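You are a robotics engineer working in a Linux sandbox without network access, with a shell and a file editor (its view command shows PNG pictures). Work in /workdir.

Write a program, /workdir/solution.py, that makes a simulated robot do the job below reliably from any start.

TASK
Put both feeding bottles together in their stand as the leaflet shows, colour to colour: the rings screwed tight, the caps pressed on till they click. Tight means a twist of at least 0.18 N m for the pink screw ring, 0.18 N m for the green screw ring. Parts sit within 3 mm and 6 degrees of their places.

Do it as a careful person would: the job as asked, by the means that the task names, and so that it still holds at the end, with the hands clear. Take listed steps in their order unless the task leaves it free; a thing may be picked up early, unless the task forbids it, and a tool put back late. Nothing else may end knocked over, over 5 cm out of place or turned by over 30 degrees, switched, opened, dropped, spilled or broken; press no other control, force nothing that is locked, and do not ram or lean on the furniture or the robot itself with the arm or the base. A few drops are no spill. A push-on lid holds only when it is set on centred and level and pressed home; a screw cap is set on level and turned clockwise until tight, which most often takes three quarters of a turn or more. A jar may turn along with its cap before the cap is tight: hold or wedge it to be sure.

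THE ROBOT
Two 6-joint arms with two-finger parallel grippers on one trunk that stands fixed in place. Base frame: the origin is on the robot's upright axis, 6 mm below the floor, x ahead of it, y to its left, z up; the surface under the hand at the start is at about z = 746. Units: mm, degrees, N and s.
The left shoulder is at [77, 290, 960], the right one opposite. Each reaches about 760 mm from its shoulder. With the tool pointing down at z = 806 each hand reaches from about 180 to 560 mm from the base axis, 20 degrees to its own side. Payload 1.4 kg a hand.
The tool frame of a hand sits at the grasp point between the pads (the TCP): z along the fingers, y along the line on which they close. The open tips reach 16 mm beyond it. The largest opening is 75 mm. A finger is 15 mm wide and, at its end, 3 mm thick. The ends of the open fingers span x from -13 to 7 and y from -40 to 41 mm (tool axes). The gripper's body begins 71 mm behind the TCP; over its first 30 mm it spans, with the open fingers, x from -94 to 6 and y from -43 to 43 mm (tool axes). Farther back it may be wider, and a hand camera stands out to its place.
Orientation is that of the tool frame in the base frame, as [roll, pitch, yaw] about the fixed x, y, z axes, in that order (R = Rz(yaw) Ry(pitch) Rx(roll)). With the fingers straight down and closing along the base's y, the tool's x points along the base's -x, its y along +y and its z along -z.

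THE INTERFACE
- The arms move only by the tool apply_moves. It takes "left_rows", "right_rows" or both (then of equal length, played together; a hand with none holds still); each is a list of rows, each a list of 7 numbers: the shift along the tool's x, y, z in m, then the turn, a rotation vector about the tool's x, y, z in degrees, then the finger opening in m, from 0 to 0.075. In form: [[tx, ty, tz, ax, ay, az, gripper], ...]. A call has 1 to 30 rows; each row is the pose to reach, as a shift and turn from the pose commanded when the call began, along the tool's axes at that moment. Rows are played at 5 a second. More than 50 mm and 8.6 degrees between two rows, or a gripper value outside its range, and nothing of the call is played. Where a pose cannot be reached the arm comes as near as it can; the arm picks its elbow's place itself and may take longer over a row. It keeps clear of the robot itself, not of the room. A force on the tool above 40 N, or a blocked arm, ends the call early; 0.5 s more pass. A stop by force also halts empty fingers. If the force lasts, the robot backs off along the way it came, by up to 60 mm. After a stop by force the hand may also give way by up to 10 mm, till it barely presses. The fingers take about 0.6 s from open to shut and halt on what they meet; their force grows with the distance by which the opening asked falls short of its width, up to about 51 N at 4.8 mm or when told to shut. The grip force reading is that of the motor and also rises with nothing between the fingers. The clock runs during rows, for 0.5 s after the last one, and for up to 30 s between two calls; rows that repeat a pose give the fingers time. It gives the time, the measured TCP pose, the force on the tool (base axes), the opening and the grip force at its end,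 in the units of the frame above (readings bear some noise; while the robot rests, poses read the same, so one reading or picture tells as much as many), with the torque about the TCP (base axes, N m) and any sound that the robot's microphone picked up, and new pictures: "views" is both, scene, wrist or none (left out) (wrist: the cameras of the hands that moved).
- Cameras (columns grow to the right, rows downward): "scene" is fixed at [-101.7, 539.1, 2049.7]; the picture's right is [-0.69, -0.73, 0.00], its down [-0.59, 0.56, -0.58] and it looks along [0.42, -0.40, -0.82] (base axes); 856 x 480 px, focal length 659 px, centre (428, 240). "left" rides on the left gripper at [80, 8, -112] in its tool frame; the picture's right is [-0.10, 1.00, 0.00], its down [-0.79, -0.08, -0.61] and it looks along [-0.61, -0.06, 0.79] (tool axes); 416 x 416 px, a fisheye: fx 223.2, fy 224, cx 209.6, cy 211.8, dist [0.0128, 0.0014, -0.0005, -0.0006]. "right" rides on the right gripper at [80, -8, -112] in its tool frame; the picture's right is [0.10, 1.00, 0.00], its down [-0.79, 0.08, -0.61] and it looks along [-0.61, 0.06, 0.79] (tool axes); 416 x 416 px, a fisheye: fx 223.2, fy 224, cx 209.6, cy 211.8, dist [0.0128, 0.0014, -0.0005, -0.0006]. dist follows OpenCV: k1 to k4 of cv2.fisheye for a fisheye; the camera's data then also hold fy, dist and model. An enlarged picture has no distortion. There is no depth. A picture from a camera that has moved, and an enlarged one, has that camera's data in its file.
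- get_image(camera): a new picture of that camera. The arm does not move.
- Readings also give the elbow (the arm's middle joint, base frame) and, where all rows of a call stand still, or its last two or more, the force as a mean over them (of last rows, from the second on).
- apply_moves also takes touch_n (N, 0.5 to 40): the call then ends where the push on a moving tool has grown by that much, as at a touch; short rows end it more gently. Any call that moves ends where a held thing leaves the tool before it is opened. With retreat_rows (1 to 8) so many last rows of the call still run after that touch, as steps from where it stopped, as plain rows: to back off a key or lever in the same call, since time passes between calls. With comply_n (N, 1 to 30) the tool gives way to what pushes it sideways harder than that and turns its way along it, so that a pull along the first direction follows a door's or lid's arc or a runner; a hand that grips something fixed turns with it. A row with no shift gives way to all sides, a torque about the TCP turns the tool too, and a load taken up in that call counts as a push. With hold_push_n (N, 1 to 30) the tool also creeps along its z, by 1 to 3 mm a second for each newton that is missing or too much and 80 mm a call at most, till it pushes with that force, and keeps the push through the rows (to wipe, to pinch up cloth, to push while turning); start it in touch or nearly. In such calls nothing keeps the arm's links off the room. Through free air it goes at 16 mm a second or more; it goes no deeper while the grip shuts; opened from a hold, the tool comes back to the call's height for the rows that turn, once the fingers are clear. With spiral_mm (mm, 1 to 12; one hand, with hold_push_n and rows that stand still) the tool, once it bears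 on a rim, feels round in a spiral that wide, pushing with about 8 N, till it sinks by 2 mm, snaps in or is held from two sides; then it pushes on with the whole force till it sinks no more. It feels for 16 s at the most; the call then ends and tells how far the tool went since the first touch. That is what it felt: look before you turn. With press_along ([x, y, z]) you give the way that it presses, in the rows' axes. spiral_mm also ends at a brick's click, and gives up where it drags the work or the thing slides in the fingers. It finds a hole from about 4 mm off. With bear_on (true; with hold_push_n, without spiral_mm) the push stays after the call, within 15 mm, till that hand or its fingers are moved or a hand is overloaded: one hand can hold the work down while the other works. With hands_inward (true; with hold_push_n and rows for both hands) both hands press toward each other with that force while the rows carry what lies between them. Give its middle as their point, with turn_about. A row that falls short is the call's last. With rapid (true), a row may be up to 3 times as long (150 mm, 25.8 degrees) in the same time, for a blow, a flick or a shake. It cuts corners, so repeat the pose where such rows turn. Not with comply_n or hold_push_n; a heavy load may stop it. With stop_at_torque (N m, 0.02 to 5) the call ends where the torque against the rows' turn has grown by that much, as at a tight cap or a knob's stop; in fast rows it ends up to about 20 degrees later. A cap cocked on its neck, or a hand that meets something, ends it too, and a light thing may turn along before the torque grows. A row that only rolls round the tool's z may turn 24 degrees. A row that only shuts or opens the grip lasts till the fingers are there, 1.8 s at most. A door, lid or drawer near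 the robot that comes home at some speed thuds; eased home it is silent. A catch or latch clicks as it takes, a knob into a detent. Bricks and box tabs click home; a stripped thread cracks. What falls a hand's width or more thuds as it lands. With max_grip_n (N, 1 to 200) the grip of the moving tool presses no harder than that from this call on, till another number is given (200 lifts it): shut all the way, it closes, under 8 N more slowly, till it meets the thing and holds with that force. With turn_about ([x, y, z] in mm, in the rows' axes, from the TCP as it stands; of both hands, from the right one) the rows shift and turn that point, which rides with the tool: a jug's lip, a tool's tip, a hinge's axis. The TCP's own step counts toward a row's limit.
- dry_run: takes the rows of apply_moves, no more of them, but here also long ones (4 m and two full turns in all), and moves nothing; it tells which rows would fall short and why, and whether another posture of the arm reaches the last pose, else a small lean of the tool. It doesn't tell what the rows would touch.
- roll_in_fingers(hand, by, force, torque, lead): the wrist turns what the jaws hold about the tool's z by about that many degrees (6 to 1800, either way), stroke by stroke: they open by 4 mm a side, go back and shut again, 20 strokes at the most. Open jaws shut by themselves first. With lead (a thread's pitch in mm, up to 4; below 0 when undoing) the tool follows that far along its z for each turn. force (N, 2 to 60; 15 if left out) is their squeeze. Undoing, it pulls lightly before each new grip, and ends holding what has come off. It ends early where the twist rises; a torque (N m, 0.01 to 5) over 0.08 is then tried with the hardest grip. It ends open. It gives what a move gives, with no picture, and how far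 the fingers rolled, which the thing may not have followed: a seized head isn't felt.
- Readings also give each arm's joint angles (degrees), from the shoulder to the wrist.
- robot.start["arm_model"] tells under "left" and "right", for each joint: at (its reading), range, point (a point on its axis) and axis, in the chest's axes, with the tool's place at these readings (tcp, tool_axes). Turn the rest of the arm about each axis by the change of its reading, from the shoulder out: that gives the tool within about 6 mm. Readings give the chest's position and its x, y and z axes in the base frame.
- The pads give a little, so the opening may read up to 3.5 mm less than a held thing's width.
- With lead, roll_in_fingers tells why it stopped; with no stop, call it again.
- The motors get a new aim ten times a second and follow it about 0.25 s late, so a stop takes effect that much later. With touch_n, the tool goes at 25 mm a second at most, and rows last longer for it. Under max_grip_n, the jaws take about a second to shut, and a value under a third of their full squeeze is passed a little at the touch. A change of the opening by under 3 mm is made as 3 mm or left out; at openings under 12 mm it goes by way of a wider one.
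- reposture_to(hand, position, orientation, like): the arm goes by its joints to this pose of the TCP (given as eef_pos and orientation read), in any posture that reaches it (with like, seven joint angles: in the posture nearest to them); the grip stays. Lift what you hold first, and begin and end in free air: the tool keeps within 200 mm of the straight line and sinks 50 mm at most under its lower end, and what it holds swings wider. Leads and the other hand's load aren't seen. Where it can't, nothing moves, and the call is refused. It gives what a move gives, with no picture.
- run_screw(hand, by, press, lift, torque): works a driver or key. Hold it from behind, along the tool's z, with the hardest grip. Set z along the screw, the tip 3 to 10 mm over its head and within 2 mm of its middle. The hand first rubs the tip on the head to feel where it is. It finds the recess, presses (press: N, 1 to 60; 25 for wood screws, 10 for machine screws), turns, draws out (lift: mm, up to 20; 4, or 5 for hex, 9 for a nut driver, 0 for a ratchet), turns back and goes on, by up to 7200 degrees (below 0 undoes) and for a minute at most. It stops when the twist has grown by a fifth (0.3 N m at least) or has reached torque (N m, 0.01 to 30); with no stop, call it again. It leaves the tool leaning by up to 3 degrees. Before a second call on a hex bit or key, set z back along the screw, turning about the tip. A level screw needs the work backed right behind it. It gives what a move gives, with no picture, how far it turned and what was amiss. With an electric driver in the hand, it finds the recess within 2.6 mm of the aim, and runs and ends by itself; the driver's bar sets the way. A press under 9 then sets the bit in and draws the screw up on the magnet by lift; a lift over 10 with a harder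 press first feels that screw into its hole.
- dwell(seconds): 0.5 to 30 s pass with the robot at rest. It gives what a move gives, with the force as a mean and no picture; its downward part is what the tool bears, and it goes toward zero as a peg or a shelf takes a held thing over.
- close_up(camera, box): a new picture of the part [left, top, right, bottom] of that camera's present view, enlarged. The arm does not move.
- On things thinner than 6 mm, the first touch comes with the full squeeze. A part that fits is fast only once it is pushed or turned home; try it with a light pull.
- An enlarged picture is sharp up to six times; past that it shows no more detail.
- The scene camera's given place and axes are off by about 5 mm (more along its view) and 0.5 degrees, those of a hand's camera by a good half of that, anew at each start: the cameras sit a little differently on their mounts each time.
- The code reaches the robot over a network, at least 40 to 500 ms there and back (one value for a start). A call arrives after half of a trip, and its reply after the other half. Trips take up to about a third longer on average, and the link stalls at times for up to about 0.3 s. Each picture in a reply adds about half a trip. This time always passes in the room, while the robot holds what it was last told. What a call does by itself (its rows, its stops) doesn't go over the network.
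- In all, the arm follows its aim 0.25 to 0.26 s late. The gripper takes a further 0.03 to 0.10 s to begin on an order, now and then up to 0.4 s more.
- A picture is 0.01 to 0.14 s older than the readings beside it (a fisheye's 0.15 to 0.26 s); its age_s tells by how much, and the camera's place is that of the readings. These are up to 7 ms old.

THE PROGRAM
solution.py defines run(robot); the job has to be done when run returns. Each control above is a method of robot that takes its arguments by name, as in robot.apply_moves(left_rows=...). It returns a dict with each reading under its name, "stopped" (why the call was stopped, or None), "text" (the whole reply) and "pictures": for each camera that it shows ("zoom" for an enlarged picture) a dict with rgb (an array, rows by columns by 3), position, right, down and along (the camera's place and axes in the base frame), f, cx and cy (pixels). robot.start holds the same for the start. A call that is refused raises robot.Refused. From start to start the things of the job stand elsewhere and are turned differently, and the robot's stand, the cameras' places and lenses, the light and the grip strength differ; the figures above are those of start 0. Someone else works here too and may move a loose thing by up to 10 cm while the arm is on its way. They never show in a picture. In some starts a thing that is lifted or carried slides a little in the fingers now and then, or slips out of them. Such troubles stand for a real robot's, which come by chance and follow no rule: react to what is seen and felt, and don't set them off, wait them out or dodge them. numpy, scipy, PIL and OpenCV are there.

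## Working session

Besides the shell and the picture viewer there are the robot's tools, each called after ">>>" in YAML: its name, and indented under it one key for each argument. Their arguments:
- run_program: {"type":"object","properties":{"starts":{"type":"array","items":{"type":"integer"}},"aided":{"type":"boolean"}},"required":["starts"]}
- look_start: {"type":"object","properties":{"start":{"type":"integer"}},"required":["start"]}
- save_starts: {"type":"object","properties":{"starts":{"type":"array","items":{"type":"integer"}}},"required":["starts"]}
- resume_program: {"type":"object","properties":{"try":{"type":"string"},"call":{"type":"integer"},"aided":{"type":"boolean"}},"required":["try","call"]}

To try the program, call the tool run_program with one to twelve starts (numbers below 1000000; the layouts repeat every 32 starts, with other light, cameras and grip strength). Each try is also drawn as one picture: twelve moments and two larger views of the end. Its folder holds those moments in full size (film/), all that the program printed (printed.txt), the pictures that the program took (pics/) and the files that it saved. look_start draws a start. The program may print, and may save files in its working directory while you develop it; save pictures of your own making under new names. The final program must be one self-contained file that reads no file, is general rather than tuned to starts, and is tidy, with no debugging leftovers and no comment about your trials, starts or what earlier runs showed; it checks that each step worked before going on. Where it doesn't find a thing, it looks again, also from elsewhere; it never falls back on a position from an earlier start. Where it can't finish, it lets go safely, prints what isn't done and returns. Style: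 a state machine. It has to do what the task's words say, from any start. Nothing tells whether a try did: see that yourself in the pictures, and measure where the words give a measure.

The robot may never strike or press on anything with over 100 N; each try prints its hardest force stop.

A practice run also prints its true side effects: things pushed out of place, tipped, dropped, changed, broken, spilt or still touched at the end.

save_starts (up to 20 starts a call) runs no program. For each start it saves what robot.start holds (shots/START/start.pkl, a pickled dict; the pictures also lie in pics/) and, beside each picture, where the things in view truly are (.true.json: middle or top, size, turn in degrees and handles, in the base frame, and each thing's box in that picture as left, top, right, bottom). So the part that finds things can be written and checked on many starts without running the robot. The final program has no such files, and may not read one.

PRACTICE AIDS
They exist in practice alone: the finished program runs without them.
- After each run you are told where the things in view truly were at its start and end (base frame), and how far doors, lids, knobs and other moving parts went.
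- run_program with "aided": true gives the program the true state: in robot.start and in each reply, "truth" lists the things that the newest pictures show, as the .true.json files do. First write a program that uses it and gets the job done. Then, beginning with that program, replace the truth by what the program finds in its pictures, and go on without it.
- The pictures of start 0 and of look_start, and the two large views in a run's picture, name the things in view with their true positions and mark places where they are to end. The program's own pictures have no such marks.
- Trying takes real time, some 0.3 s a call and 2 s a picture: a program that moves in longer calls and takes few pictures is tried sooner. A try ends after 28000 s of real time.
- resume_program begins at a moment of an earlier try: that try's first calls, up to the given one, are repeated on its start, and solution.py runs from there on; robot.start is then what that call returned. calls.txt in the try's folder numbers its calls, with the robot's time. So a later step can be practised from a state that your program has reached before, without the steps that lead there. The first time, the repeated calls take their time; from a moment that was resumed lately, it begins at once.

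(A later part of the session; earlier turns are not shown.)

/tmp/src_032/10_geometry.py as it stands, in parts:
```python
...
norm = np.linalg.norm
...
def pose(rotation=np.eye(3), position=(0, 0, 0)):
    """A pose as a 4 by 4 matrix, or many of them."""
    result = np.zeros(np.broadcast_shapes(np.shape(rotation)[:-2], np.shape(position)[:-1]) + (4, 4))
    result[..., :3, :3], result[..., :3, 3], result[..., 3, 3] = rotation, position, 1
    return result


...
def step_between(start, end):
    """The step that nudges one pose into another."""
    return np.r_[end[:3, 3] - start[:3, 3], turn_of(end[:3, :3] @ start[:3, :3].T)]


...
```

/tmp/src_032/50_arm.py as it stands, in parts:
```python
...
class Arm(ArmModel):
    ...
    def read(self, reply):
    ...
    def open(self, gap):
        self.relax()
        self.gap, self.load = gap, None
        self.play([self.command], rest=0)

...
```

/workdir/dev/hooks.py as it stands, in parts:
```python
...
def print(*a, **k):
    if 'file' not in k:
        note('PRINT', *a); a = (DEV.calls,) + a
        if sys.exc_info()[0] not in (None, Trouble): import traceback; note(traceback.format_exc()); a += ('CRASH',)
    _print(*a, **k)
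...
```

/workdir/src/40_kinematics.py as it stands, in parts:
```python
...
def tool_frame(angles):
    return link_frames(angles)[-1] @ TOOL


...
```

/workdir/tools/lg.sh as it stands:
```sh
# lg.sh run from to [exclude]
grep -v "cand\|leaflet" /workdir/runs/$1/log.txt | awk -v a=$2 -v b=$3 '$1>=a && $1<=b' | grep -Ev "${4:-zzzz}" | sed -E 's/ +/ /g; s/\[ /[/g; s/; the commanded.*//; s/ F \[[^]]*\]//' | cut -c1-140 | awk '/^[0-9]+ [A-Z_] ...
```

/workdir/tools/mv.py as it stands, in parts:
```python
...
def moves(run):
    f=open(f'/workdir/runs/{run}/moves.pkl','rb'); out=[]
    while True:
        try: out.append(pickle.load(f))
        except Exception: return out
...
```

>>> run_program:
  starts: [20,22,23,27,28,29,31,58,62,32,34,35]
  aided: true

```text
start 20: the program ran to its end; ended at 1053 s after 519 calls; force stops 0; side effects: none; picture: runs/034_start20/film.png
truly, at the start (base frame, mm): beech bottle stand middle [433.0, -161.0, 762.0], turned -15.0 degrees; pink feeding bottle middle [513.0, -490.0, 807.0], turned -156.0 degrees; blue vent tube middle [523.0, 5.0, 756.0], turned 53.0 degrees; amber teat middle [631.0, -194.0, 764.0], turned 13.0 degrees; green feeding bottle middle [449.0, 222.0, 807.0], turned 125.0 degrees; blue vent tube middle [692.0, 267.0, 756.0], turned 57.0 degrees; amber teat middle [403.0, 147.0, 764.0], turned -4.0 degrees; pink screw ring middle [489.0, 93.0, 755.0], turned 43.0 degrees; pink teat cap middle [548.0, -306.0, 769.0], turned -144.0 degrees; green screw ring middle [353.0, -290.0, 755.0], turned -147.0 degrees; green teat cap middle [611.0, -107.0, 769.0], turned -75.0 degrees; white draining block middle [593.0, 201.0, 762.0], turned -93.0 degrees
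truly, at the end (base frame, mm): beech bottle stand middle [433.0, -161.0, 762.0], turned -15.0 degrees; pink feeding bottle middle [382.0, -149.0, 815.0], turned 100.0 degrees; blue vent tube middle [382.0, -149.0, 836.0], turned 44.0 degrees; green feeding bottle middle [482.0, -174.0, 815.0], turned -5.0 degrees; blue vent tube middle [481.0, -174.0, 836.0], turned -141.0 degrees; pink screw ring middle [382.0, -149.0, 877.0], turned 122.0 degrees; pink teat cap middle [382.0, -149.0, 907.0], turned -109.0 degrees; green screw ring middle [482.0, -174.0, 877.0], turned -166.0 degrees; green teat cap middle [482.0, -174.0, 907.0], turned -37.0 degrees
519 Both bottles are put together in their stand.

start 22: the program ran to its end; ended at 1152 s after 641 calls; force stops 0; side effects: none; picture: runs/034_start22/film.png
truly, at the start (base frame, mm): beech bottle stand middle [462.0, -49.0, 758.0], turned -19.0 degrees; pink feeding bottle middle [600.0, -264.0, 803.0], turned -110.0 degrees; blue vent tube middle [412.0, 220.0, 752.0], turned -136.0 degrees; amber teat middle [702.0, -285.0, 760.0], turned -127.0 degrees; green feeding bottle middle [421.0, 341.0, 803.0], turned 29.0 degrees; blue vent tube middle [663.0, 257.0, 752.0], turned 85.0 degrees; amber teat middle [377.0, 105.0, 760.0], turned -27.0 degrees; pink screw ring middle [463.0, 114.0, 752.0], turned -145.0 degrees; pink teat cap middle [498.0, -259.0, 765.0], turned 79.0 degrees; green screw ring middle [298.0, -368.0, 752.0], turned -150.0 degrees; green teat cap middle [623.0, 66.0, 765.0], turned 119.0 degrees; white draining block middle [566.0, 296.0, 758.0], turned -96.0 degrees
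truly, at the end (base frame, mm): beech bottle stand middle [469.0, -44.0, 758.0], turned -13.0 degrees; pink feeding bottle middle [419.0, -32.0, 811.0], turned 157.0 degrees; blue vent tube middle [419.0, -31.0, 832.0], turned 179.0 degrees; amber teat middle [653.0, -361.0, 764.0], turned -138.0 degrees; green feeding bottle middle [593.0, -295.0, 766.0], turned 44.0 degrees; blue vent tube middle [608.0, -310.0, 766.0], turned 44.0 degrees; pink screw ring middle [419.0, -32.0, 873.0], turned -93.0 degrees; pink teat cap middle [419.0, -32.0, 903.0], turned 139.0 degrees; green screw ring middle [635.0, -341.0, 765.0], turned 41.0 degrees; green teat cap middle [655.0, -363.0, 765.0], turned -138.0 degrees
545 press: stopped in row 2 (left hand): the arm was blocked; the commanded pose is now the measured one
567 press: the green cap did not click
586 press: the green cap did not click
606 press: the green cap did not click
625 press: the green cap did not click
641 Not done: the cap step of the green bottle

start 23: the program ran to its end; ended at 1004 s after 542 calls; force stops 0; side effects: none; picture: runs/034_start23/film.png
truly, at the start (base frame, mm): beech bottle stand middle [458.0, 186.0, 752.0], turned 7.0 degrees; pink feeding bottle middle [440.0, -68.0, 797.0], turned 163.0 degrees; blue vent tube middle [272.0, 255.0, 746.0], turned -122.0 degrees; amber teat middle [436.0, -155.0, 754.0], turned -164.0 degrees; green feeding bottle middle [569.0, 58.0, 797.0], turned 171.0 degrees; blue vent tube middle [281.0, 403.0, 746.0], turned 162.0 degrees; amber teat middle [513.0, 404.0, 754.0], turned 54.0 degrees; pink screw ring middle [312.0, 155.0, 746.0], turned -167.0 degrees; pink teat cap middle [347.0, 3.0, 759.0], turned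 49.0 degrees; green screw ring middle [254.0, -10.0, 746.0], turned -93.0 degrees; green teat cap middle [425.0, 37.0, 759.0], turned -81.0 degrees; white draining block middle [377.0, 476.0, 752.0], turned -77.0 degrees
truly, at the end (base frame, mm): beech bottle stand middle [459.0, 186.0, 752.0], turned 7.0 degrees; pink feeding bottle middle [407.0, 180.0, 805.0], turned 54.0 degrees; blue vent tube middle [407.0, 181.0, 826.0], turned -31.0 degrees; green feeding bottle middle [509.0, 193.0, 805.0], turned -47.0 degrees; blue vent tube middle [509.0, 193.0, 826.0], turned -136.0 degrees; pink screw ring middle [407.0, 180.0, 867.0], turned 29.0 degrees; pink teat cap middle [407.0, 180.0, 897.0], turned 16.0 degrees; green screw ring middle [509.0, 193.0, 867.0], turned 18.0 degrees; green teat cap middle [509.0, 193.0, 897.0], turned -115.0 degrees; white draining block middle [377.0, 476.0, 752.0], turned -77.0 degrees
177 carry: the amber teat or its place has shifted
179 carry: the amber teat or its place has shifted
341 pick: the fingers shut to 0.0 mm on the pink ring
542 Both bottles are put together in their stand.

start 27: the program ran to its end; ended at 1136 s after 526 calls; force stops 0; side effects: none; picture: runs/034_start27/film.png
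truly, at the start (base frame, mm): beech bottle stand middle [289.0, 72.0, 760.0], turned -67.0 degrees; pink feeding bottle middle [433.0, -77.0, 805.0], turned 44.0 degrees; blue vent tube middle [528.0, 122.0, 754.0], turned 139.0 degrees; amber teat middle [447.0, 35.0, 762.0], turned -166.0 degrees; green feeding bottle middle [532.0, -107.0, 805.0], turned 175.0 degrees; blue vent tube middle [344.0, 401.0, 754.0], turned -69.0 degrees; amber teat middle [624.0, 395.0, 762.0], turned 139.0 degrees; pink screw ring middle [430.0, 214.0, 753.0], turned 76.0 degrees; pink teat cap middle [668.0, -317.0, 767.0], turned -149.0 degrees; green screw ring middle [491.0, -273.0, 753.0], turned -23.0 degrees; green teat cap middle [409.0, -207.0, 767.0], turned 174.0 degrees; white draining block middle [452.0, 352.0, 760.0], turned -78.0 degrees
truly, at the end (base frame, mm): beech bottle stand middle [286.0, 72.0, 760.0], turned -68.0 degrees; pink feeding bottle middle [266.0, 120.0, 813.0], turned 41.0 degrees; blue vent tube middle [265.0, 120.0, 834.0], turned -93.0 degrees; green feeding bottle middle [304.0, 24.0, 813.0], turned 146.0 degrees; blue vent tube middle [304.0, 23.0, 834.0], turned -128.0 degrees; pink screw ring middle [266.0, 120.0, 875.0], turned -150.0 degrees; pink teat cap middle [266.0, 120.0, 905.0], turned -76.0 degrees; green screw ring middle [304.0, 24.0, 875.0], turned 67.0 degrees; green teat cap middle [304.0, 24.0, 905.0], turned 166.0 degrees; white draining block middle [452.0, 352.0, 760.0], turned -78.0 degrees
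218 check: the amber teat does not sit in its place
526 Both bottles are put together in their stand.

start 28: the program ran to its end; ended at 485 s after 231 calls; force stops 0; side effects: feed vent1 on the floor; picture: runs/034_start28/film.png
truly, at the start (base frame, mm): beech bottle stand middle [537.0, 4.0, 756.0], turned 7.0 degrees; pink feeding bottle middle [712.0, -402.0, 801.0], turned 12.0 degrees; blue vent tube middle [352.0, 258.0, 750.0], turned -164.0 degrees; amber teat middle [385.0, -30.0, 758.0], turned 127.0 degrees; green feeding bottle middle [733.0, 288.0, 801.0], turned 150.0 degrees; blue vent tube middle [600.0, 157.0, 750.0], turned 10.0 degrees; amber teat middle [499.0, 130.0, 758.0], turned 60.0 degrees; pink screw ring middle [469.0, 395.0, 749.0], turned 120.0 degrees; pink teat cap middle [418.0, -242.0, 763.0], turned 147.0 degrees; green screw ring middle [387.0, -363.0, 749.0], turned 156.0 degrees; green teat cap middle [666.0, -172.0, 763.0], turned -90.0 degrees
truly, at the end (base frame, mm): beech bottle stand middle [538.0, 5.0, 756.0], turned 7.0 degrees; pink feeding bottle middle [486.0, -2.0, 809.0], turned 20.0 degrees; blue vent tube middle [486.0, -1.0, 830.0], turned 77.0 degrees; amber teat middle [385.0, -30.0, 758.0], turned 127.0 degrees; green feeding bottle middle [589.0, 11.0, 809.0], turned 77.0 degrees; blue vent tube middle [344.0, 11.0, 10.0], turned 69.0 degrees; amber teat middle [499.0, 130.0, 758.0], turned 60.0 degrees; pink screw ring middle [469.0, 395.0, 749.0], turned 120.0 degrees; pink teat cap middle [418.0, -242.0, 763.0], turned 147.0 degrees; green screw ring middle [387.0, -363.0, 749.0], turned 156.0 degrees; green teat cap middle [666.0, -172.0, 763.0], turned -90.0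 degrees
153 lift: stopped in row 8 (left hand): the held thing left the tool; the commanded pose is now the measured one
156 carry: the blue tube is not in the hand as it should be
231 Not done: the tube step of the green bottle, the teat step of the pink bottle, the teat step of the green bottle, the ring step of the pink bottle, the ring step of the green bottle, the cap step of the pink bottle, the cap step of the green bottle

start 29: the program ran to its end; ended at 968 s after 500 calls; force stops 0; side effects: none; picture: runs/034_start29/film.png
truly, at the start (base frame, mm): beech bottle stand middle [461.0, 22.0, 748.0], turned -81.0 degrees; pink feeding bottle middle [535.0, -139.0, 793.0], turned -118.0 degrees; blue vent tube middle [342.0, 338.0, 742.0], turned 164.0 degrees; amber teat middle [375.0, -86.0, 750.0], turned -81.0 degrees; green feeding bottle middle [553.0, 95.0, 793.0], turned -126.0 degrees; blue vent tube middle [428.0, 532.0, 742.0], turned 129.0 degrees; amber teat middle [506.0, 282.0, 750.0], turned 81.0 degrees; pink screw ring middle [242.0, 336.0, 742.0], turned -32.0 degrees; pink teat cap middle [443.0, -150.0, 755.0], turned -9.0 degrees; green screw ring middle [347.0, 31.0, 742.0], turned -112.0 degrees; green teat cap middle [719.0, -203.0, 755.0], turned 1.0 degrees; white draining block middle [477.0, 409.0, 748.0], turned -79.0 degrees; leaflet middle [712.0, 101.0, 863.0], turned -80.0 degrees
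truly, at the end (base frame, mm): beech bottle stand middle [460.0, 23.0, 748.0], turned -81.0 degrees; pink feeding bottle middle [451.0, 74.0, 801.0], turned 60.0 degrees; blue vent tube middle [467.0, -29.0, 822.0], turned -44.0 degrees; green feeding bottle middle [467.0, -28.0, 801.0], turned 90.0 degrees; blue vent tube middle [452.0, 73.0, 822.0], turned -56.0 degrees; pink screw ring middle [451.0, 74.0, 864.0], turned -110.0 degrees; pink teat cap middle [451.0, 74.0, 893.0], turned -40.0 degrees; green screw ring middle [467.0, -28.0, 864.0], turned -33.0 degrees; green teat cap middle [467.0, -28.0, 893.0], turned 58.0 degrees; white draining block middle [477.0, 409.0, 748.0], turned -79.0 degrees
500 Both bottles are put together in their stand.

start 31: the program ran to its end; ended at 1128 s after 602 calls; force stops 0; side effects: none; picture: runs/034_start31/film.png
truly, at the start (base frame, mm): beech bottle stand middle [422.0, 205.0, 758.0], turned -77.0 degrees; pink feeding bottle middle [454.0, -22.0, 803.0], turned 154.0 degrees; blue vent tube middle [535.0, 472.0, 753.0], turned 5.0 degrees; amber teat middle [640.0, -87.0, 760.0], turned 113.0 degrees; green feeding bottle middle [364.0, 390.0, 803.0], turned 19.0 degrees; blue vent tube middle [299.0, 80.0, 753.0], turned 86.0 degrees; amber teat middle [632.0, 496.0, 760.0], turned 145.0 degrees; pink screw ring middle [511.0, 305.0, 752.0], turned -83.0 degrees; pink teat cap middle [523.0, 226.0, 765.0], turned 2.0 degrees; green screw ring middle [333.0, -80.0, 752.0], turned -149.0 degrees; green teat cap middle [624.0, 55.0, 765.0], turned 102.0 degrees; white draining block middle [425.0, 494.0, 758.0], turned -75.0 degrees
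truly, at the end (base frame, mm): beech bottle stand middle [423.0, 204.0, 758.0], turned -78.0 degrees; pink feeding bottle middle [412.0, 255.0, 811.0], turned 34.0 degrees; blue vent tube middle [412.0, 256.0, 832.0], turned -79.0 degrees; green feeding bottle middle [435.0, 154.0, 811.0], turned 157.0 degrees; blue vent tube middle [436.0, 154.0, 832.0], turned -30.0 degrees; pink screw ring middle [412.0, 255.0, 874.0], turned 81.0 degrees; pink teat cap middle [412.0, 255.0, 904.0], turned 45.0 degrees; green screw ring middle [435.0, 154.0, 874.0], turned -80.0 degrees; green teat cap middle [435.0, 154.0, 904.0], turned 114.0 degrees; white draining block middle [425.0, 494.0, 758.0], turned -75.0 degrees
84 lift: stopped in row 6 (left hand): the held thing left the tool; the commanded pose is now the measured one
191 check: the amber teat does not sit in its place
267 check: the amber teat does not sit in its place
602 Both bottles are put together in their stand.

start 58: the program ran to its end; ended at 1218 s after 539 calls; force stops 0; side effects: none; picture: runs/034_start58/film.png
truly, at the start (base frame, mm): beech bottle stand middle [359.0, 111.0, 750.0], turned 78.0 degrees; pink feeding bottle middle [348.0, -195.0, 795.0], turned 23.0 degrees; blue vent tube middle [469.0, -242.0, 744.0], turned -63.0 degrees; amber teat middle [272.0, -289.0, 752.0], turned -157.0 degrees; green feeding bottle middle [346.0, -99.0, 795.0], turned 112.0 degrees; blue vent tube middle [643.0, -12.0, 744.0], turned 165.0 degrees; amber teat middle [203.0, -242.0, 752.0], turned 16.0 degrees; pink screw ring middle [261.0, -66.0, 744.0], turned -86.0 degrees; pink teat cap middle [333.0, -578.0, 757.0], turned 3.0 degrees; green screw ring middle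 [445.0, -478.0, 744.0], turned -152.0 degrees; green teat cap middle [257.0, -370.0, 757.0], turned -139.0 degrees; white draining block middle [523.0, 115.0, 750.0], turned -99.0 degrees; leaflet middle [687.0, -318.0, 864.0], turned -103.0 degrees
truly, at the end (base frame, mm): beech bottle stand middle [359.0, 111.0, 750.0], turned 78.0 degrees; pink feeding bottle middle [347.0, 60.0, 803.0], turned -87.0 degrees; green feeding bottle middle [369.0, 161.0, 803.0], turned -61.0 degrees; blue vent tube middle [369.0, 160.0, 824.0], turned 52.0 degrees; pink screw ring middle [347.0, 60.0, 865.0], turned 77.0 degrees; pink teat cap middle [347.0, 60.0, 895.0], turned 150.0 degrees; green screw ring middle [369.0, 161.0, 865.0], turned -59.0 degrees; green teat cap middle [369.0, 161.0, 895.0], turned -2.0 degrees
539 Both bottles are put together in their stand.

start 62: the program ran to its end; ended at 900 s after 450 calls; force stops 0; side effects: none; picture: runs/034_start62/film.png
truly, at the start (base frame, mm): beech bottle stand middle [332.0, 134.0, 757.0], turned 124.0 degrees; pink feeding bottle middle [320.0, -94.0, 802.0], turned -8.0 degrees; blue vent tube middle [254.0, 327.0, 751.0], turned 158.0 degrees; amber teat middle [355.0, -305.0, 759.0], turned 147.0 degrees; green feeding bottle middle [509.0, 107.0, 802.0], turned 26.0 degrees; blue vent tube middle [388.0, 302.0, 751.0], turned -140.0 degrees; amber teat middle [539.0, 187.0, 759.0], turned -138.0 degrees; pink screw ring middle [542.0, 1.0, 750.0], turned 170.0 degrees; pink teat cap middle [491.0, -104.0, 764.0], turned -71.0 degrees; green screw ring middle [411.0, -90.0, 750.0], turned -112.0 degrees; green teat cap middle [533.0, -201.0, 764.0], turned 117.0 degrees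; white draining block middle [501.0, 364.0, 757.0], turned -91.0 degrees; leaflet middle [728.0, 101.0, 871.0], turned -98.0 degrees
truly, at the end (base frame, mm): beech bottle stand middle [329.0, 136.0, 757.0], turned 124.0 degrees; pink feeding bottle middle [358.0, 93.0, 810.0], turned -76.0 degrees; blue vent tube middle [358.0, 93.0, 831.0], turned -18.0 degrees; green feeding bottle middle [301.0, 179.0, 810.0], turned -121.0 degrees; blue vent tube middle [301.0, 178.0, 831.0], turned -99.0 degrees; pink screw ring middle [358.0, 93.0, 872.0], turned -70.0 degrees; pink teat cap middle [358.0, 93.0, 902.0], turned 10.0 degrees; green screw ring middle [301.0, 179.0, 872.0], turned -5.0 degrees; green teat cap middle [301.0, 179.0, 902.0], turned 151.0 degrees; white draining block middle [501.0, 364.0, 757.0], turned -91.0 degrees
365 tighten: there is no free way for the left arm
450 Both bottles are put together in their stand.

start 32: the program ran to its end; ended at 1213 s after 613 calls; force stops 0; side effects: none; picture: runs/034_start32/film.png
truly, at the start (base frame, mm): beech bottle stand middle [494.0, -19.0, 762.0], turned -14.0 degrees; pink feeding bottle middle [630.0, -409.0, 807.0], turned -101.0 degrees; blue vent tube middle [459.0, 196.0, 756.0], turned -9.0 degrees; amber teat middle [435.0, -333.0, 764.0], turned 52.0 degrees; green feeding bottle middle [482.0, 308.0, 807.0], turned -80.0 degrees; blue vent tube middle [796.0, 297.0, 756.0], turned -18.0 degrees; amber teat middle [640.0, -29.0, 764.0], turned -127.0 degrees; pink screw ring middle [617.0, 103.0, 756.0], turned -167.0 degrees; pink teat cap middle [339.0, -196.0, 769.0], turned -123.0 degrees; green screw ring middle [324.0, -398.0, 756.0],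 turned 0.0 degrees; green teat cap middle [490.0, -210.0, 769.0], turned 109.0 degrees
truly, at the end (base frame, mm): beech bottle stand middle [493.0, -18.0, 762.0], turned -16.0 degrees; pink feeding bottle middle [442.0, -6.0, 815.0], turned 174.0 degrees; blue vent tube middle [542.0, -32.0, 836.0], turned -134.0 degrees; green feeding bottle middle [542.0, -32.0, 815.0], turned 115.0 degrees; blue vent tube middle [442.0, -5.0, 836.0], turned -90.0 degrees; amber teat middle [442.0, -5.0, 904.0], turned -149.0 degrees; pink screw ring middle [442.0, -6.0, 877.0], turned -125.0 degrees; pink teat cap middle [442.0, -6.0, 907.0], turned -98.0 degrees; green screw ring middle [542.0, -32.0, 877.0], turned 78.0 degrees; green teat cap middle [542.0, -32.0, 907.0], turned 174.0 degrees
613 Both bottles are put together in their stand.

start 34: the program ran to its end; ended at 1097 s after 534 calls; force stops 0; side effects: none; picture: runs/034_start34/film.png
truly, at the start (base frame, mm): beech bottle stand middle [452.0, -52.0, 749.0], turned 7.0 degrees; pink feeding bottle middle [210.0, -224.0, 794.0], turned -93.0 degrees; blue vent tube middle [384.0, 188.0, 743.0], turned -56.0 degrees; amber teat middle [482.0, -274.0, 751.0], turned -97.0 degrees; green feeding bottle middle [546.0, -202.0, 794.0], turned 18.0 degrees; blue vent tube middle [660.0, 132.0, 743.0], turned -157.0 degrees; amber teat middle [386.0, 81.0, 751.0], turned -91.0 degrees; pink screw ring middle [300.0, -166.0, 743.0], turned 95.0 degrees; pink teat cap middle [397.0, -232.0, 756.0], turned 175.0 degrees; green screw ring middle [244.0, -522.0, 743.0], turned 86.0 degrees; green teat cap middle [412.0, -410.0, 756.0], turned 73.0 degrees
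truly, at the end (base frame, mm): beech bottle stand middle [451.0, -52.0, 749.0], turned 7.0 degrees; pink feeding bottle middle [399.0, -59.0, 802.0], turned -6.0 degrees; blue vent tube middle [400.0, -59.0, 823.0], turned 24.0 degrees; amber teat middle [502.0, -47.0, 891.0], turned -151.0 degrees; green feeding bottle middle [502.0, -46.0, 802.0], turned -11.0 degrees; blue vent tube middle [502.0, -47.0, 823.0], turned -49.0 degrees; pink screw ring middle [399.0, -59.0, 865.0], turned 169.0 degrees; pink teat cap middle [399.0, -59.0, 894.0], turned 142.0 degrees; green screw ring middle [502.0, -46.0, 865.0], turned -149.0 degrees; green teat cap middle [502.0, -46.0, 894.0], turned 81.0 degrees
534 Both bottles are put together in their stand.

start 35: the program ran to its end; ended at 1219 s after 655 calls; force stops 0; side effects: none; picture: runs/034_start35/film.png
truly, at the start (base frame, mm): beech bottle stand middle [554.0, -87.0, 758.0], turned -68.0 degrees; pink feeding bottle middle [367.0, 41.0, 803.0], turned 1.0 degrees; blue vent tube middle [612.0, 182.0, 752.0], turned 75.0 degrees; amber teat middle [704.0, -137.0, 760.0], turned -134.0 degrees; green feeding bottle middle [324.0, 334.0, 803.0], turned -24.0 degrees; blue vent tube middle [446.0, 111.0, 752.0], turned 65.0 degrees; amber teat middle [400.0, 270.0, 760.0], turned -179.0 degrees; pink screw ring middle [443.0, 348.0, 752.0], turned -170.0 degrees; pink teat cap middle [366.0, -49.0, 765.0], turned -24.0 degrees; green screw ring middle [453.0, -187.0, 752.0], turned 80.0 degrees; green teat cap middle [568.0, -296.0, 765.0], turned -61.0 degrees; white draining block middle [534.0, 384.0, 758.0], turned -81.0 degrees
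truly, at the end (base frame, mm): beech bottle stand middle [554.0, -86.0, 758.0], turned -68.0 degrees; pink feeding bottle middle [535.0, -38.0, 811.0], turned -142.0 degrees; blue vent tube middle [572.0, -134.0, 832.0], turned -7.0 degrees; amber teat middle [534.0, -38.0, 900.0], turned 41.0 degrees; green feeding bottle middle [573.0, -134.0, 811.0], turned -134.0 degrees; blue vent tube middle [535.0, -38.0, 832.0], turned -28.0 degrees; amber teat middle [573.0, -134.0, 900.0], turned 54.0 degrees; pink screw ring middle [535.0, -38.0, 874.0], turned 110.0 degrees; pink teat cap middle [535.0, -38.0, 903.0], turned -102.0 degrees; green screw ring middle [573.0, -134.0, 874.0], turned 114.0 degrees; green teat cap middle [573.0, -134.0, 903.0], turned -30.0 degrees; white draining block middle [534.0, 384.0, 758.0], turned -81.0 degrees
655 Both bottles are put together in their stand.
```

```bash
cd /workdir && bash tools/lg.sh 034_start22 505 570 | cut -c1-230
```

```text
505 settle [0.1 0.1 8.2 -0.3 0.2 -0. ] -> [0.4 0.2 -0.2 -0.7 0.9 -0.2] 6
LOWER 507 settle [0.4 0.2 7.8 -0.7 0.9 -0.2] -> [1.7 1.1 -0.6 -1.1 1.4 -0.3] 2
508 line [1.1 0.4 1.1 0. -0.2 0.1] 48.6
PRESS 509 shut 48.6
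510 follow [-0.5 -0.5 -0.9 -0.1 0.2 -0. ] lead [-0. 1.4 1. 1.8 0.1 0. ] W [3.7 2. 5.6 0.2 0.4 -0.1]
511 follow [-0.4 -0.5 -1. -0.1 0.1 0. ] lead [-0. 3.3 2.2 3.8 0. -0. ] W [2.6 1.8 12. -0.3 0.4 0.2]
512 !! apply_moves ['heard: snap']
512 follow [-0.5 -0.3 -1.5 -0.2 0.2 0.1] lead [0. 4.7 3.4 5.1 -0.1 0. ] W [-0.3 0.5 16.2 -0.9 1.1 -0.1]
RELEASE 515 line [0.9 -0.2 0.1 0.2 -0.4 -0. ] 74.9
CHECK 516 saw r pink bottle 0.78 1.00 s1 [411.7 -35.5 809.7] err [-0.3 -1.5 -1.3] tilt 0/0
516 saw r pink cap 1.00 0.70 s0 [411.4 -35.6 902. ] err [-0.6 -1.6 -1. ] tilt 1/0
516 find_at True pink cap ['1.00 0.70', '1.00 0.70'] [-0.3 -0. 0.3 0.2 -0.5 0. ]
CHOOSE 516 PICK left green cap to green bottle cost 3 alpha 40 h 19 [-24. 63. -24. -78. 2. 3.] 
519 miss green cap 0.00 1.00
520 miss green cap 0.00 1.00
520 miss green cap 0.00 1.00
520 LOST green cap
521 FOUND green cap 0
521 saw l green cap 0.91 1.00 s1 [627.5 -31.7 763.7] err [-1.5 -1.7 -1.3] tilt 0/0
CHOOSE 521 PICK left green cap to green bottle cost 7 alpha 45 h 19 [-28. 77. -49. -70. -16. -16.] 
523 settle [-0.9 0.2 0.6 0.2 -0.1 0.2] -> [-0.9 0.2 0.6 0.2 -0.1 0.2] 0
524 line [-1.9 -0.5 -1.8 -0. 0.2 -0.1] 74.6
525 saw l green cap 0.90 1.00 s1 [628.7 -31.7 763.6] err [-0.3 -1.7 -1.4] tilt 0/0
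527 settle [-2.5 -0.6 0.3 -0.1 0.2 -0.2] -> [0.9 0.2 0.9 -0. -0.6 0.5] 2
528 shut 48.0
LIFT 529 line [-0.1 -1. 0.7 0.1 0.1 -0.1] 48.0
CARRY 531 in hand True green cap 1.00 0.63 1 [-0.3 -0.4 -0.1 0.1 0.5 -0.1] err [1.9 -0.1 -1.6] tilt 0/0
531 settle [-0.1 -0.2 0.6 0.2 0.4 0.4] -> [-0.1 -0.2 0.6 0.2 0.4 0.4] 0
ALIGN 532 line [-0.3 -1.3 -0.1 0.1 -0. 0.1] 49.3
533 saw l green bottle 0.94 1.00 s2 [510. -66.1 809.9] err [1. -0.1 -1.1] tilt 0/0
533 in hand True green cap 0.94 0.51 2 [-0.3 0.1 -0.1 0.1 0.2 -0.1] err [0.6 0.2 -1.1] tilt 0/0
538 settle [-0.4 -0.8 6.1 0.4 0.4 0.1] -> [-0.2 -0.5 0.1 1. 0.3 -0.4] 5
LOWER 540 settle [-0.2 -0.5 8.1 1. 0.3 -0.4] -> [0.6 -0.4 1.7 1.3 0.5 -0.6] 2
541 line [-0.2 -1.7 0.7 -0.1 0.1 -0.1] 49.3
PRESS 542 shut 49.0
543 follow [-1.4 1.5 -2. 0.4 0.5 0. ] lead [0.1 1.9 1.4 4. 0.8 0.1] W [-1.3 0.1 4.8 -0.7 -0.5 -0.1]
544 follow [-1.9 1.5 -2.3 0.4 0.6 0. ] lead [0. 4.4 3. 8.6 1.7 -0. ] W [-2.8 1.2 9.5 -1.4 -0.4 -0.1]
545 !! apply_moves ['heard: snap', 'stopped in row 2 (left hand): the arm was blocked
545 PRINT press: stopped in row 2 (left hand): the arm was blocked
RECOVER RELEASE 547 line [-2.5 1. -4.6 0.7 0.9 -0. ] 74.9
CHECK 548 saw l green bottle 0.86 1.00 s1 [508.6 -66.9 809.9] err [-0.4 -0.9 -1.1] tilt 0/0
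548 saw l green cap 0.81 0.65 s0 [508.4 -66.2 901.7] err [-0.6 -0.2 -1.3] tilt 2/0
548 find_at True green cap ['0.81 0.65', '0.82 0.65'] [-0. 0.5 -0.2 -1.5 -0.8 0. ]
CHOOSE 548 PICK right green cap to green bottle cost 2 alpha 30 h 19 [28. 38. -14. -53. -3. -6.] turned 0 proud -0.2
551 settle [0.4 -2.2 2.1 -0.1 -0.3 -0.3] -> [0.4 -2.2 2.1 -0.1 -0.3 -0.3] 0
552 line [-0.4 -1. 0.3 -0.2 -0. -0.1] 74.9
553 saw r green cap 0.83 0.62 s0 [508.9 -66.1 901.6] err [-0.1 -0.1 -1.4] tilt 0/0
558 settle [-0.5 -0.8 2.5 -0.1 -0. -0.1] -> [0.4 0.6 1.1 0.2 -0.3 -0.2] 5
559 shut 48.6
PRESS 560 shut 48.3
561 follow [-0.6 -0.4 -0.7 -0.1 0.2 -0. ] lead [0.1 1.7 1.1 2.7 0. 0. ] W [4. 2.2 5.1 0.3 0. -0.1]
562 follow [-0.7 -0.4 -1.2 -0.2 0.2 0. ] lead [-0. 3.8 2.6 5.5 0.2 -0.1] W [1.3 0.3 8.6 1. -1. -0.2]
563 follow [-1.4 -1. -1.5 -0.2 0.4 -0. ] lead [-0.1 5.5 3.8 7.5 0.3 0. ] W [-1.5 0. 15.1 2.1 -1. 0.3]
564 follow [-0.3 -0.4 -0.8 -0.1 0.2 -0. ] lead [-0.1 6.9 4.7 9.4 0.4 0. ] W [-4.2 -3. 17.9 2.9 -0.9 0.7]
565 follow [-2. -0.7 -2.9 -0.2 0.5 0.1] lead [0.1 8.3 5.2 11.2 0.3 0. ] W [-0.9 -1.4 22.7 3.2 -1.2 0. ]
566 follow [-0.6 -0.6 -5. -0.3 0.5 0. ] lead [-0.1 9.2 6.5 12.6 0.5 -0. ] W [-1.1 -1. 25.4 3.8 -1.2 0.2]
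567 follow [-0.4 -0.2 -0.7 -0.1 0.1 -0. ] lead [0. 11.1 7.3 13.9 0.5 0.1] W [-1.7 -1.5 29.9 3.7 -0.7 0.4]
567 PRINT press: the green cap did not click
RECOVER RELEASE 
```

```bash
cd /workdir && bash tools/lg.sh 034_start28 135 170 | cut -c1-200
```

```text
135 line [-0.3 3. -1.9 0.1 0.1 0.2] 35.0
CARRY 138 in hand True blue tube 0.82 0.82 0 [0.4 -0.4 0.2 -0.2 -1.2 -0.4] err [0.2 -0.5 0.6] tilt 81/80
139 settle [2.4 1.6 -2.7 0.8 -1. 0.9] -> [1. 0.4 -0.1 0.5 -0.6 0. ] 1
SET_DOWN 140 line [0.5 -2.3 0. -0.3 -0. -0.2] 34.9
142 settle [0.5 -2.3 6. -0.3 -0. -0.2] -> [-0. -0.1 0.1 -0.2 0.3 0.4] 2
RELEASE 144 line [-1.3 1.1 -1.5 0. 0.1 0.1] 63.8
CHECK 146 FOUND blue tube 82.3
146 saw l blue tube 0.92 1.00 s1 [410.7 179.7 748.8] err [1.7 0.7 -1.2] tilt 82/82
CHOOSE 146 PICK left blue tube to green bottle cost 4 alpha 55 h 101 [2. 58. -9. -31. -22. 51.] 
148 settle [2.1 0.4 1. 0.1 -0.3 0.1] -> [2.1 0.4 1. 0.1 -0.3 0.1] 0
149 line [-1.6 0. -1.1 0. 0.3 0.1] 63.8
150 saw l blue tube 0.97 1.00 s1 [409.5 179.3 749.4] err [0.5 0.3 -0.6] tilt 82/82
151 settle [-1.5 -0.2 0.9 -0. 0.4 0. ] -> [-0.1 -0.2 0.5 -0.1 -0.1 -0.2] 1
152 shut 35.2
LIFT 153 !! apply_moves ['stopped in row 8 (left hand): the held thing left the tool
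153 PRINT lift: stopped in row 8 (left hand): the held thing left the tool
RECOVER CARRY 154 !! apply_moves ['heard: thud, thud']
156 PRINT carry: the blue tube is not in the hand as it should be
RECOVER RELEASE 159 line [0.3 0.7 4.7 -0.2 -0.4 0.1] 64.2
CHECK CHOOSE SEARCH CHOOSE SEARCH CHOOSE SEARCH CHOOSE SEARCH CHOOSE SEARCH 
```

```bash
cd /workdir && cat tools/lib.py | head -30; cat > tools/st.py <<'EOF'
import sys,glob,zlib,io,pickle;sys.path.insert(0,'/workdir/tools');import lib;S=lib.load();from sol import *
import sol
np.set_printoptions(suppress=True,precision=1,linewidth=200)
class Unpk(pickle.Unpickler):
    def persistent_load(s,p): return None if p[0]=='robot' else getattr(sol,p[1]) if p[0]=='cls' else np.zeros(p[1],np.float32)
def load(pat): return Unpk(io.BytesIO(zlib.decompress(open(glob.glob('/workdir/runs/'+pat)[0],'rb').read()))).load()[0]
EOF
cat > /tmp/a.py <<'EOF'
import sys;sys.path.insert(0,'/workdir/tools');from st import *
j=load('034_start28/st/0153_RECOVER');a=j.body.arms[0];print(a.reply['text'][:900]);print(a.load.pose.round(2))
j=load('034_start28/st/0156_RECOVER');a=j.body.arms[0];print(a.opening,a.reply['time_s'])
j=load('034_start22/st/0545_RECOVER');a=j.body.arms[0];print(a.reply['text'][:900])
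EOF
python3 /tmp/a.py; sed -n 151,156p runs/034_start28/calls.txt; ls runs/034_start28/film; grep -B1 -A3 "left the tool" runs/03[0-4]*/log.txt | grep -E "heard|left the tool" | grep '!!' | cut -c1-170
```

```text
import glob,os
_here=os.path.dirname(os.path.abspath(__file__))
def load(upto='99'):
    import types,sys
    m=types.ModuleType('sol');sys.modules['sol']=m
    for f in sorted(glob.glob(_here+'/../src/[0-9]*.py')):
        if os.path.basename(f)[:2]<=upto: exec(compile(open(f).read(),f,'exec'),m.__dict__)
    return m
time_s: 266.4
left_eef_pos: [433.0, 218.0, 821.1]
left_orientation: [-177.5, -26.9, -124.2]
left_wrist_force: [0.4, 0.6, 0.1]
left_mean force: [0.74, -0.52, -4.4]
left_torque: [-0.01, -0.04, 0.02]
left_grip_width: 20.3
left_gripper_force: 0.1
left_joint angles: [-2.2, 50.1, 0.0, 79.1, 65.4, 67.0, 51.2]
left_elbow: [282.0, 308.9, 1129.2]
right_eef_pos: [253.1, -491.1, 1012.4]
right_orientation: [179.7, 10.8, 135.0]
right_wrist_force: [-0.3, 0.6, -0.6]
right_mean force: [4.9, -3.36, 3.02]
right_torque: [-0.01, -0.01, -0.05]
right_grip_width: 75.0
right_gripper_force: 0.1
right_joint angles: [-44.9, -0.1, 0.0, 96.3, 72.9, 89.7, 0.1]
right_elbow: [74.0, -313.9, 1224.1]
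left joints allow a turn about the tool's z of: [170.0, -60.0]
chest position: [-0.0, 0.1, 960.0]
chest axes: [[1.0, 0.0, 0.0], [0.0, 1.0, 0.0], [0.0, 0.0, 1.0]]
stopped in row 8 (left hand): the held thing left the tool; the 
[[  0.1  -0.8   0.5 378.3]
 [  0.1   0.6   0.8 132.6]
 [ -1.    0.    0.1 800.4]
 [  0.    0.    0.    1. ]]
0.0 274.1
time_s: 1006.1
left_eef_pos: [509.4, -68.3, 903.3]
left_orientation: [175.3, 45.8, 117.9]
left_wrist_force: [-0.6, 0.5, 2.9]
left_torque: [0.33, 0.22, 0.05]
left_grip_width: 49.0
left_gripper_force: 32.6
left_joint angles: [36.9, 42.0, 0.0, 73.9, 19.8, 76.7, -17.8]
left_elbow: [216.9, 182.1, 1155.9]
right_eef_pos: [244.5, -489.7, 1015.2]
right_orientation: [-178.9, 9.1, 139.5]
right_wrist_force: [0.1, -0.6, 0.3]
right_torque: [-0.02, 0.04, 0.0]
right_grip_width: 74.9
right_gripper_force: 0.1
right_joint angles: [-44.8, 0.0, 0.0, 95.7, 75.1, 90.5, -4.3]
right_elbow: [73.8, -313.9, 1223.9]
left joints allow a turn about the tool's z of: [100.0, -140.0]
chest position: [-0.2, -0.1, 960.0]
chest axes: [[1.0, 0.0, 0.0001], [0.0, 1.0, 0.0], [-0.0001, 0.0, 1.0]]
heard: snap
stops so far: 1
stopped in row 2 (left hand): the arm was blocked; the commanded pose is now the measured one
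151 260.5 s apply_moves
152 263.5 s apply_moves
153 266.4 s apply_moves
154 273.3 s apply_moves
155 274.1 s apply_moves
156 274.2 s get_image
00_0s.png
01_30s.png
02_54s.png
03_82s.png
04_105s.png
05_136s.png
06_169s.png
07_212s.png
08_273s.png
09_342s.png
10_407s.png
11_485s.png
runs/030_start8/log.txt:333    !! apply_moves ['stopped in row 6 (left hand): the held thing left the tool; the commanded pose is now the measured one']
runs/030_start8/log.txt:348    !! apply_moves ['stopped in row 8 (right hand): the held thing left the tool; the commanded pose is now the measured one']
runs/032_start0/log.txt:111    !! apply_moves ['stopped in row 7 (left hand): the held thing left the tool; the commanded pose is now the measured one']
runs/032_start11/log.txt:118    !! apply_moves ['stopped in row 7 (left hand): the held thing left the tool; the commanded pose is now the measured one']
runs/032_start17/log.txt:92    !! apply_moves ['stopped in row 7 (left hand): the held thing left the tool; the commanded pose is now the measured one']
runs/034_start28/log.txt:153    !! apply_moves ['stopped in row 8 (left hand): the held thing left the tool; the commanded pose is now the measured one']
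runs/034_start28/log.txt-154    !! apply_moves ['heard: thud, thud']
runs/034_start31/log.txt:84    !! apply_moves ['stopped in row 6 (left hand): the held thing left the tool; the commanded pose is now the measured one']
```

View /workdir/runs/034_start28/film.png

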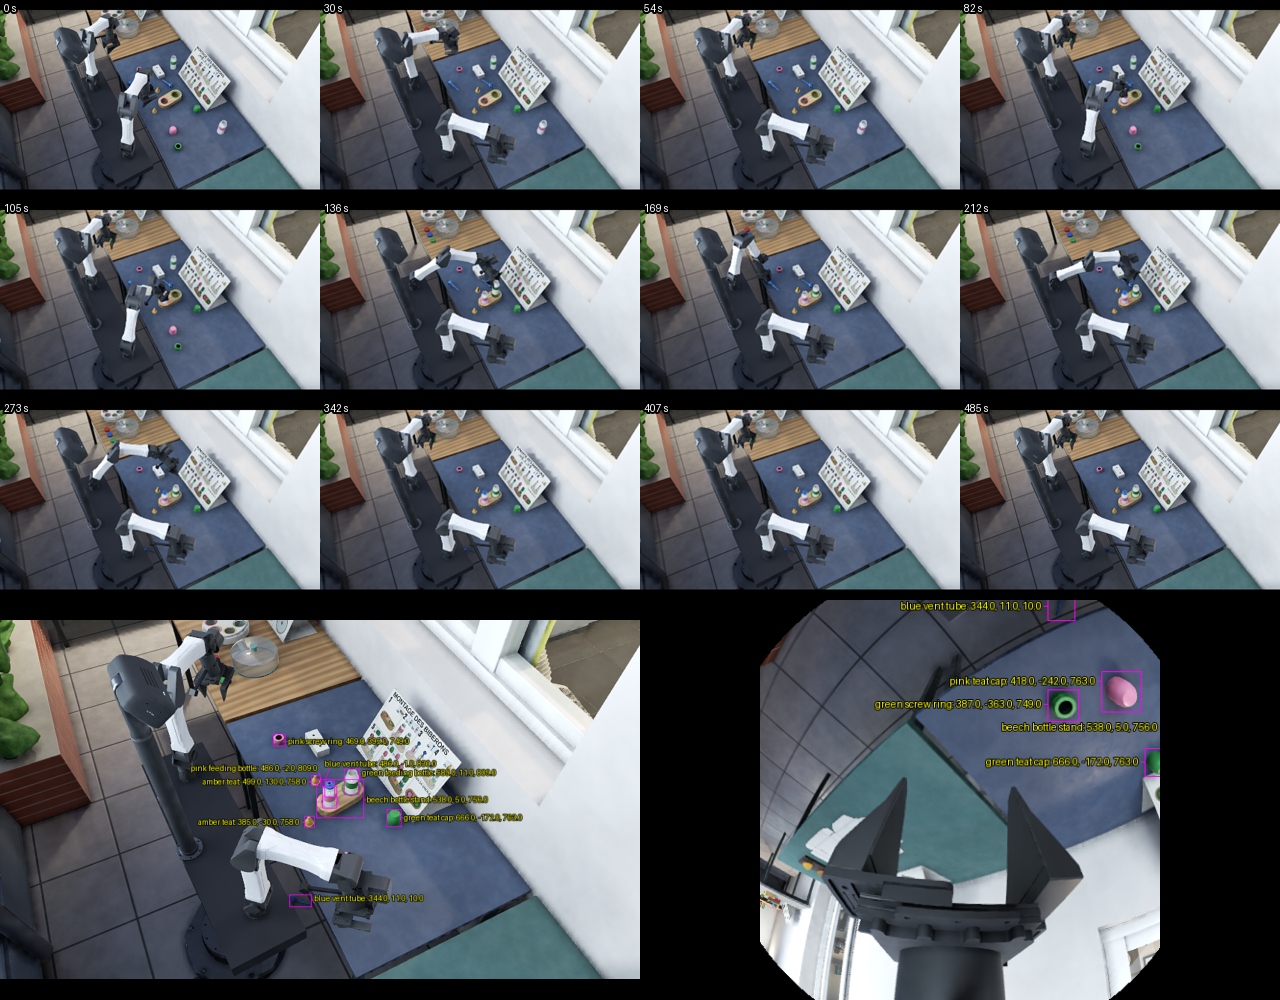

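```bash
cd /workdir && cat > /tmp/a.py <<'EOF'
import sys;sys.path.insert(0,'/workdir/tools');from st import *
rows=[]
for d in sorted(glob.glob('/workdir/runs/03[0-4]_*')):
    try: f=open(d+'/moves.pkl','rb')
    except: continue
    while True:
        try: m=pickle.load(f)
        except EOFError: break
        if 'press' in m['why'] and 'follow' in m['why']:
            s=step_between(tool_frame(m['r1']),tool_frame(m['c1'])); rows.append((norm(s[:3]),norm(s[3:]),d[-11:],m['n'],m['c1']-m['r1'],m['wrench'][:3],m['t1']-m['t0']))
rows.sort(key=lambda r:-r[0])
for r in rows[:4]+[r for r in rows if 'start22' not in r[2]][:8]+[r for r in rows if 'start22' in r[2] and r[3] in(543,544)]: print('%.0f %.0f'%r[:2],*r[2:])
EOF
python3 /tmp/a.py; grep -l "was blocked" runs/*/log.txt runs/*/printed.txt; bash tools/lg.sh 034_start23 168 184 | cut -c1-200; bash tools/lg.sh 034_start23 330 346 | cut -c1-200
```

```text
174 32 /030_start1 497 [ 0.   9.1  6.3 16.4  0.  -0. ] [-2.4 -1.6 23.1] 1.400000000000091
168 32 034_start22 567 [ 0.  11.1  7.3 13.9  0.5  0.1] [-1.7 -1.5 29.9] 1.1000000000001364
167 32 034_start22 606 [-0.  11.   7.3 13.8  0.6  0.1] [ 3.5  1.9 30. ] 1.0
167 32 034_start22 625 [-0.  11.   7.3 13.6  0.6  0.1] [-3.  -2.5 28.1] 1.0
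174 32 /030_start1 497 [ 0.   9.1  6.3 16.4  0.  -0. ] [-2.4 -1.6 23.1] 1.400000000000091
148 27 /030_start1 496 [-0.1  7.9  4.9 14.   0.1 -0. ] [ 1.5  0.6 19.8] 1.2999999999999545
141 25 034_start29 458 [-0.   8.5  5.3 11.6 -0.9  0.1] [-1.4 -0.3 21.8] 1.0
136 24 /030_start9 593 [-0.1  6.6  4.3 12.8  1.1  0. ] [-4.  -1.7 13.7] 1.099999999999909
136 24 030_start10 611 [-0.   7.2  4.6 12.3  1.4  0.2] [ 0.  -1.3 18.8] 1.099999999999909
135 26 032_start19 634 [ 0.   7.2  4.8 13.8  1.6 -0. ] [ 0.4 -0.1 18.6] 0.900000000000091
135 25 /030_start6 544 [-0.   7.5  5.  12.  -1.4  0. ] [-1.6 -1.5 18.5] 1.2000000000000455
134 25 /032_start0 595 [-0.1  7.5  4.8 12.5  0.4  0. ] [ 0.1 -0.9 20.1] 1.0
93 16 034_start22 544 [ 0.   4.4  3.   8.6  1.7 -0. ] [-2.8  1.2  9.5] 1.3000000000000682
43 7 034_start22 543 [0.1 1.9 1.4 4.  0.8 0.1] [-1.3  0.1  4.8] 1.1999999999999318
runs/034_start22/log.txt
runs/018_start15/printed.txt
runs/034_start22/printed.txt
168 settle [1.1 4.1 0.6 0.2 0. 0.2] -> [1.7 2.5 -2.4 -0.2 -0. 0.2] 1
169 line [1.5 1. -0.9 0.1 0.2 0.2] 58.3
170 saw l amber teat 0.86 1.00 s0 [433.7 -155. 754.4] err [-2.3 -0. 0.4] tilt 0/0
173 settle [1.9 0.7 1.2 0.1 0.1 0.2] -> [0.2 -0.7 1.5 0. 0.2 0.1] 3
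174 shut 21.8
LIFT 175 line [1.2 -0.5 -3.7 0.1 0. 0.1] 21.7
CARRY 177 in hand True amber teat 0.76 0.81 9 [5.5 0.6 -5.2 -0.4 15.7 2. ] err [-5.9 4.9 1.2] tilt 15/0
177 PRINT carry: the amber teat or its place has shifted
RECOVER CARRY 179 in hand True amber teat 0.98 0.71 6 [-7.8 -0.4 6. -0.9 -17.5 -4.3] err [0.5 -2.4 -1.5] tilt 18/16
179 PRINT carry: the amber teat or its place has shifted
RECOVER CARRY 181 in hand True amber teat 0.87 0.73 5 [-0.2 -0. -0.1 -0.1 0.3 0.1] err [1.9 -1.1 -1. ] tilt 1/2
183 settle [0.7 4.7 -1. 0.7 0.2 0.1] -> [2.2 -0.2 3.7 -0.1 -0.1 0.1] 2
ALIGN 184 line [1.1 0.1 2.4 -0.1 -0.1 0.1] 21.7
330 line [-0.7 -0.1 1.6 0.1 0.1 -0. ] 47.9
RELEASE 333 line [-0.4 -0.4 -0.9 -0. -0. -0. ] 74.9
CHECK 334 saw l wood stand 0.82 0.42 s0 [457.7 186.3 751.8] err [-0.3 -0.7 -0.2] tilt 0/0
334 FOUND green bottle 0
334 saw l green bottle 0.87 1.00 s0 [508.4 192.8 804.9] err [-0.6 -0.2 -0.1] tilt 0/0
334 find_at True green bottle ['0.87 1.00', '0.86 1.00'] [-0.9 0.3 0.1 -0. -0. 0. ]
CHOOSE 334 PICK left pink ring to pink bottle cost 9 alpha 45 h 12 [-49. 33. 37. -61. 44. 102.] 
337 saw l wood stand 0.92 0.48 s1 [457.4 186.8 751.9] err [-0.6 -0.2 -0.1] tilt 0/0
337 settle [1.2 1.1 1.3 -0.1 -0.1 0.1] -> [1.2 1.1 1.3 -0.1 -0.1 0.1] 0
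338 line [0.1 0.1 0.3 0. -0.1 -0.1] 74.9
339 miss pink ring 0.00 1.00
339 miss pink ring 0.00 1.00
340 settle [0.2 -0. 2.3 0. -0.1 -0.1] -> [-0.1 0.4 0.1 -0. -0.2 0.4] 1
341 shut 0.0
341 PRINT pick: the fingers shut to 0.0 mm on the pink ring
RECOVER 343 line [-0.7 1.8 -0.9 0.1 0. 0.1] 75.0
CHOOSE 343 PICK left pink ring to pink bottle cost 10 alpha 45 h 12 [-49. 33. 37. -61. 44. 102.] 
344 miss pink ring 0.00 1.00
345 miss pink ring 0.00 1.00
345 miss pink ring 0.00 1.00
345 LOST pink ring
346 FOUND pink ring 0
346 saw l pink ring 0.87 1.00 s1 [245.8 122. 745.8] err [-1.2 3. -0.2] tilt 0/0
CHOOSE 346 PICK left pink ring to pink bottle cost 8 alpha 30 h 12 [-36. 16. 61. -96. -25. -50.] 
```

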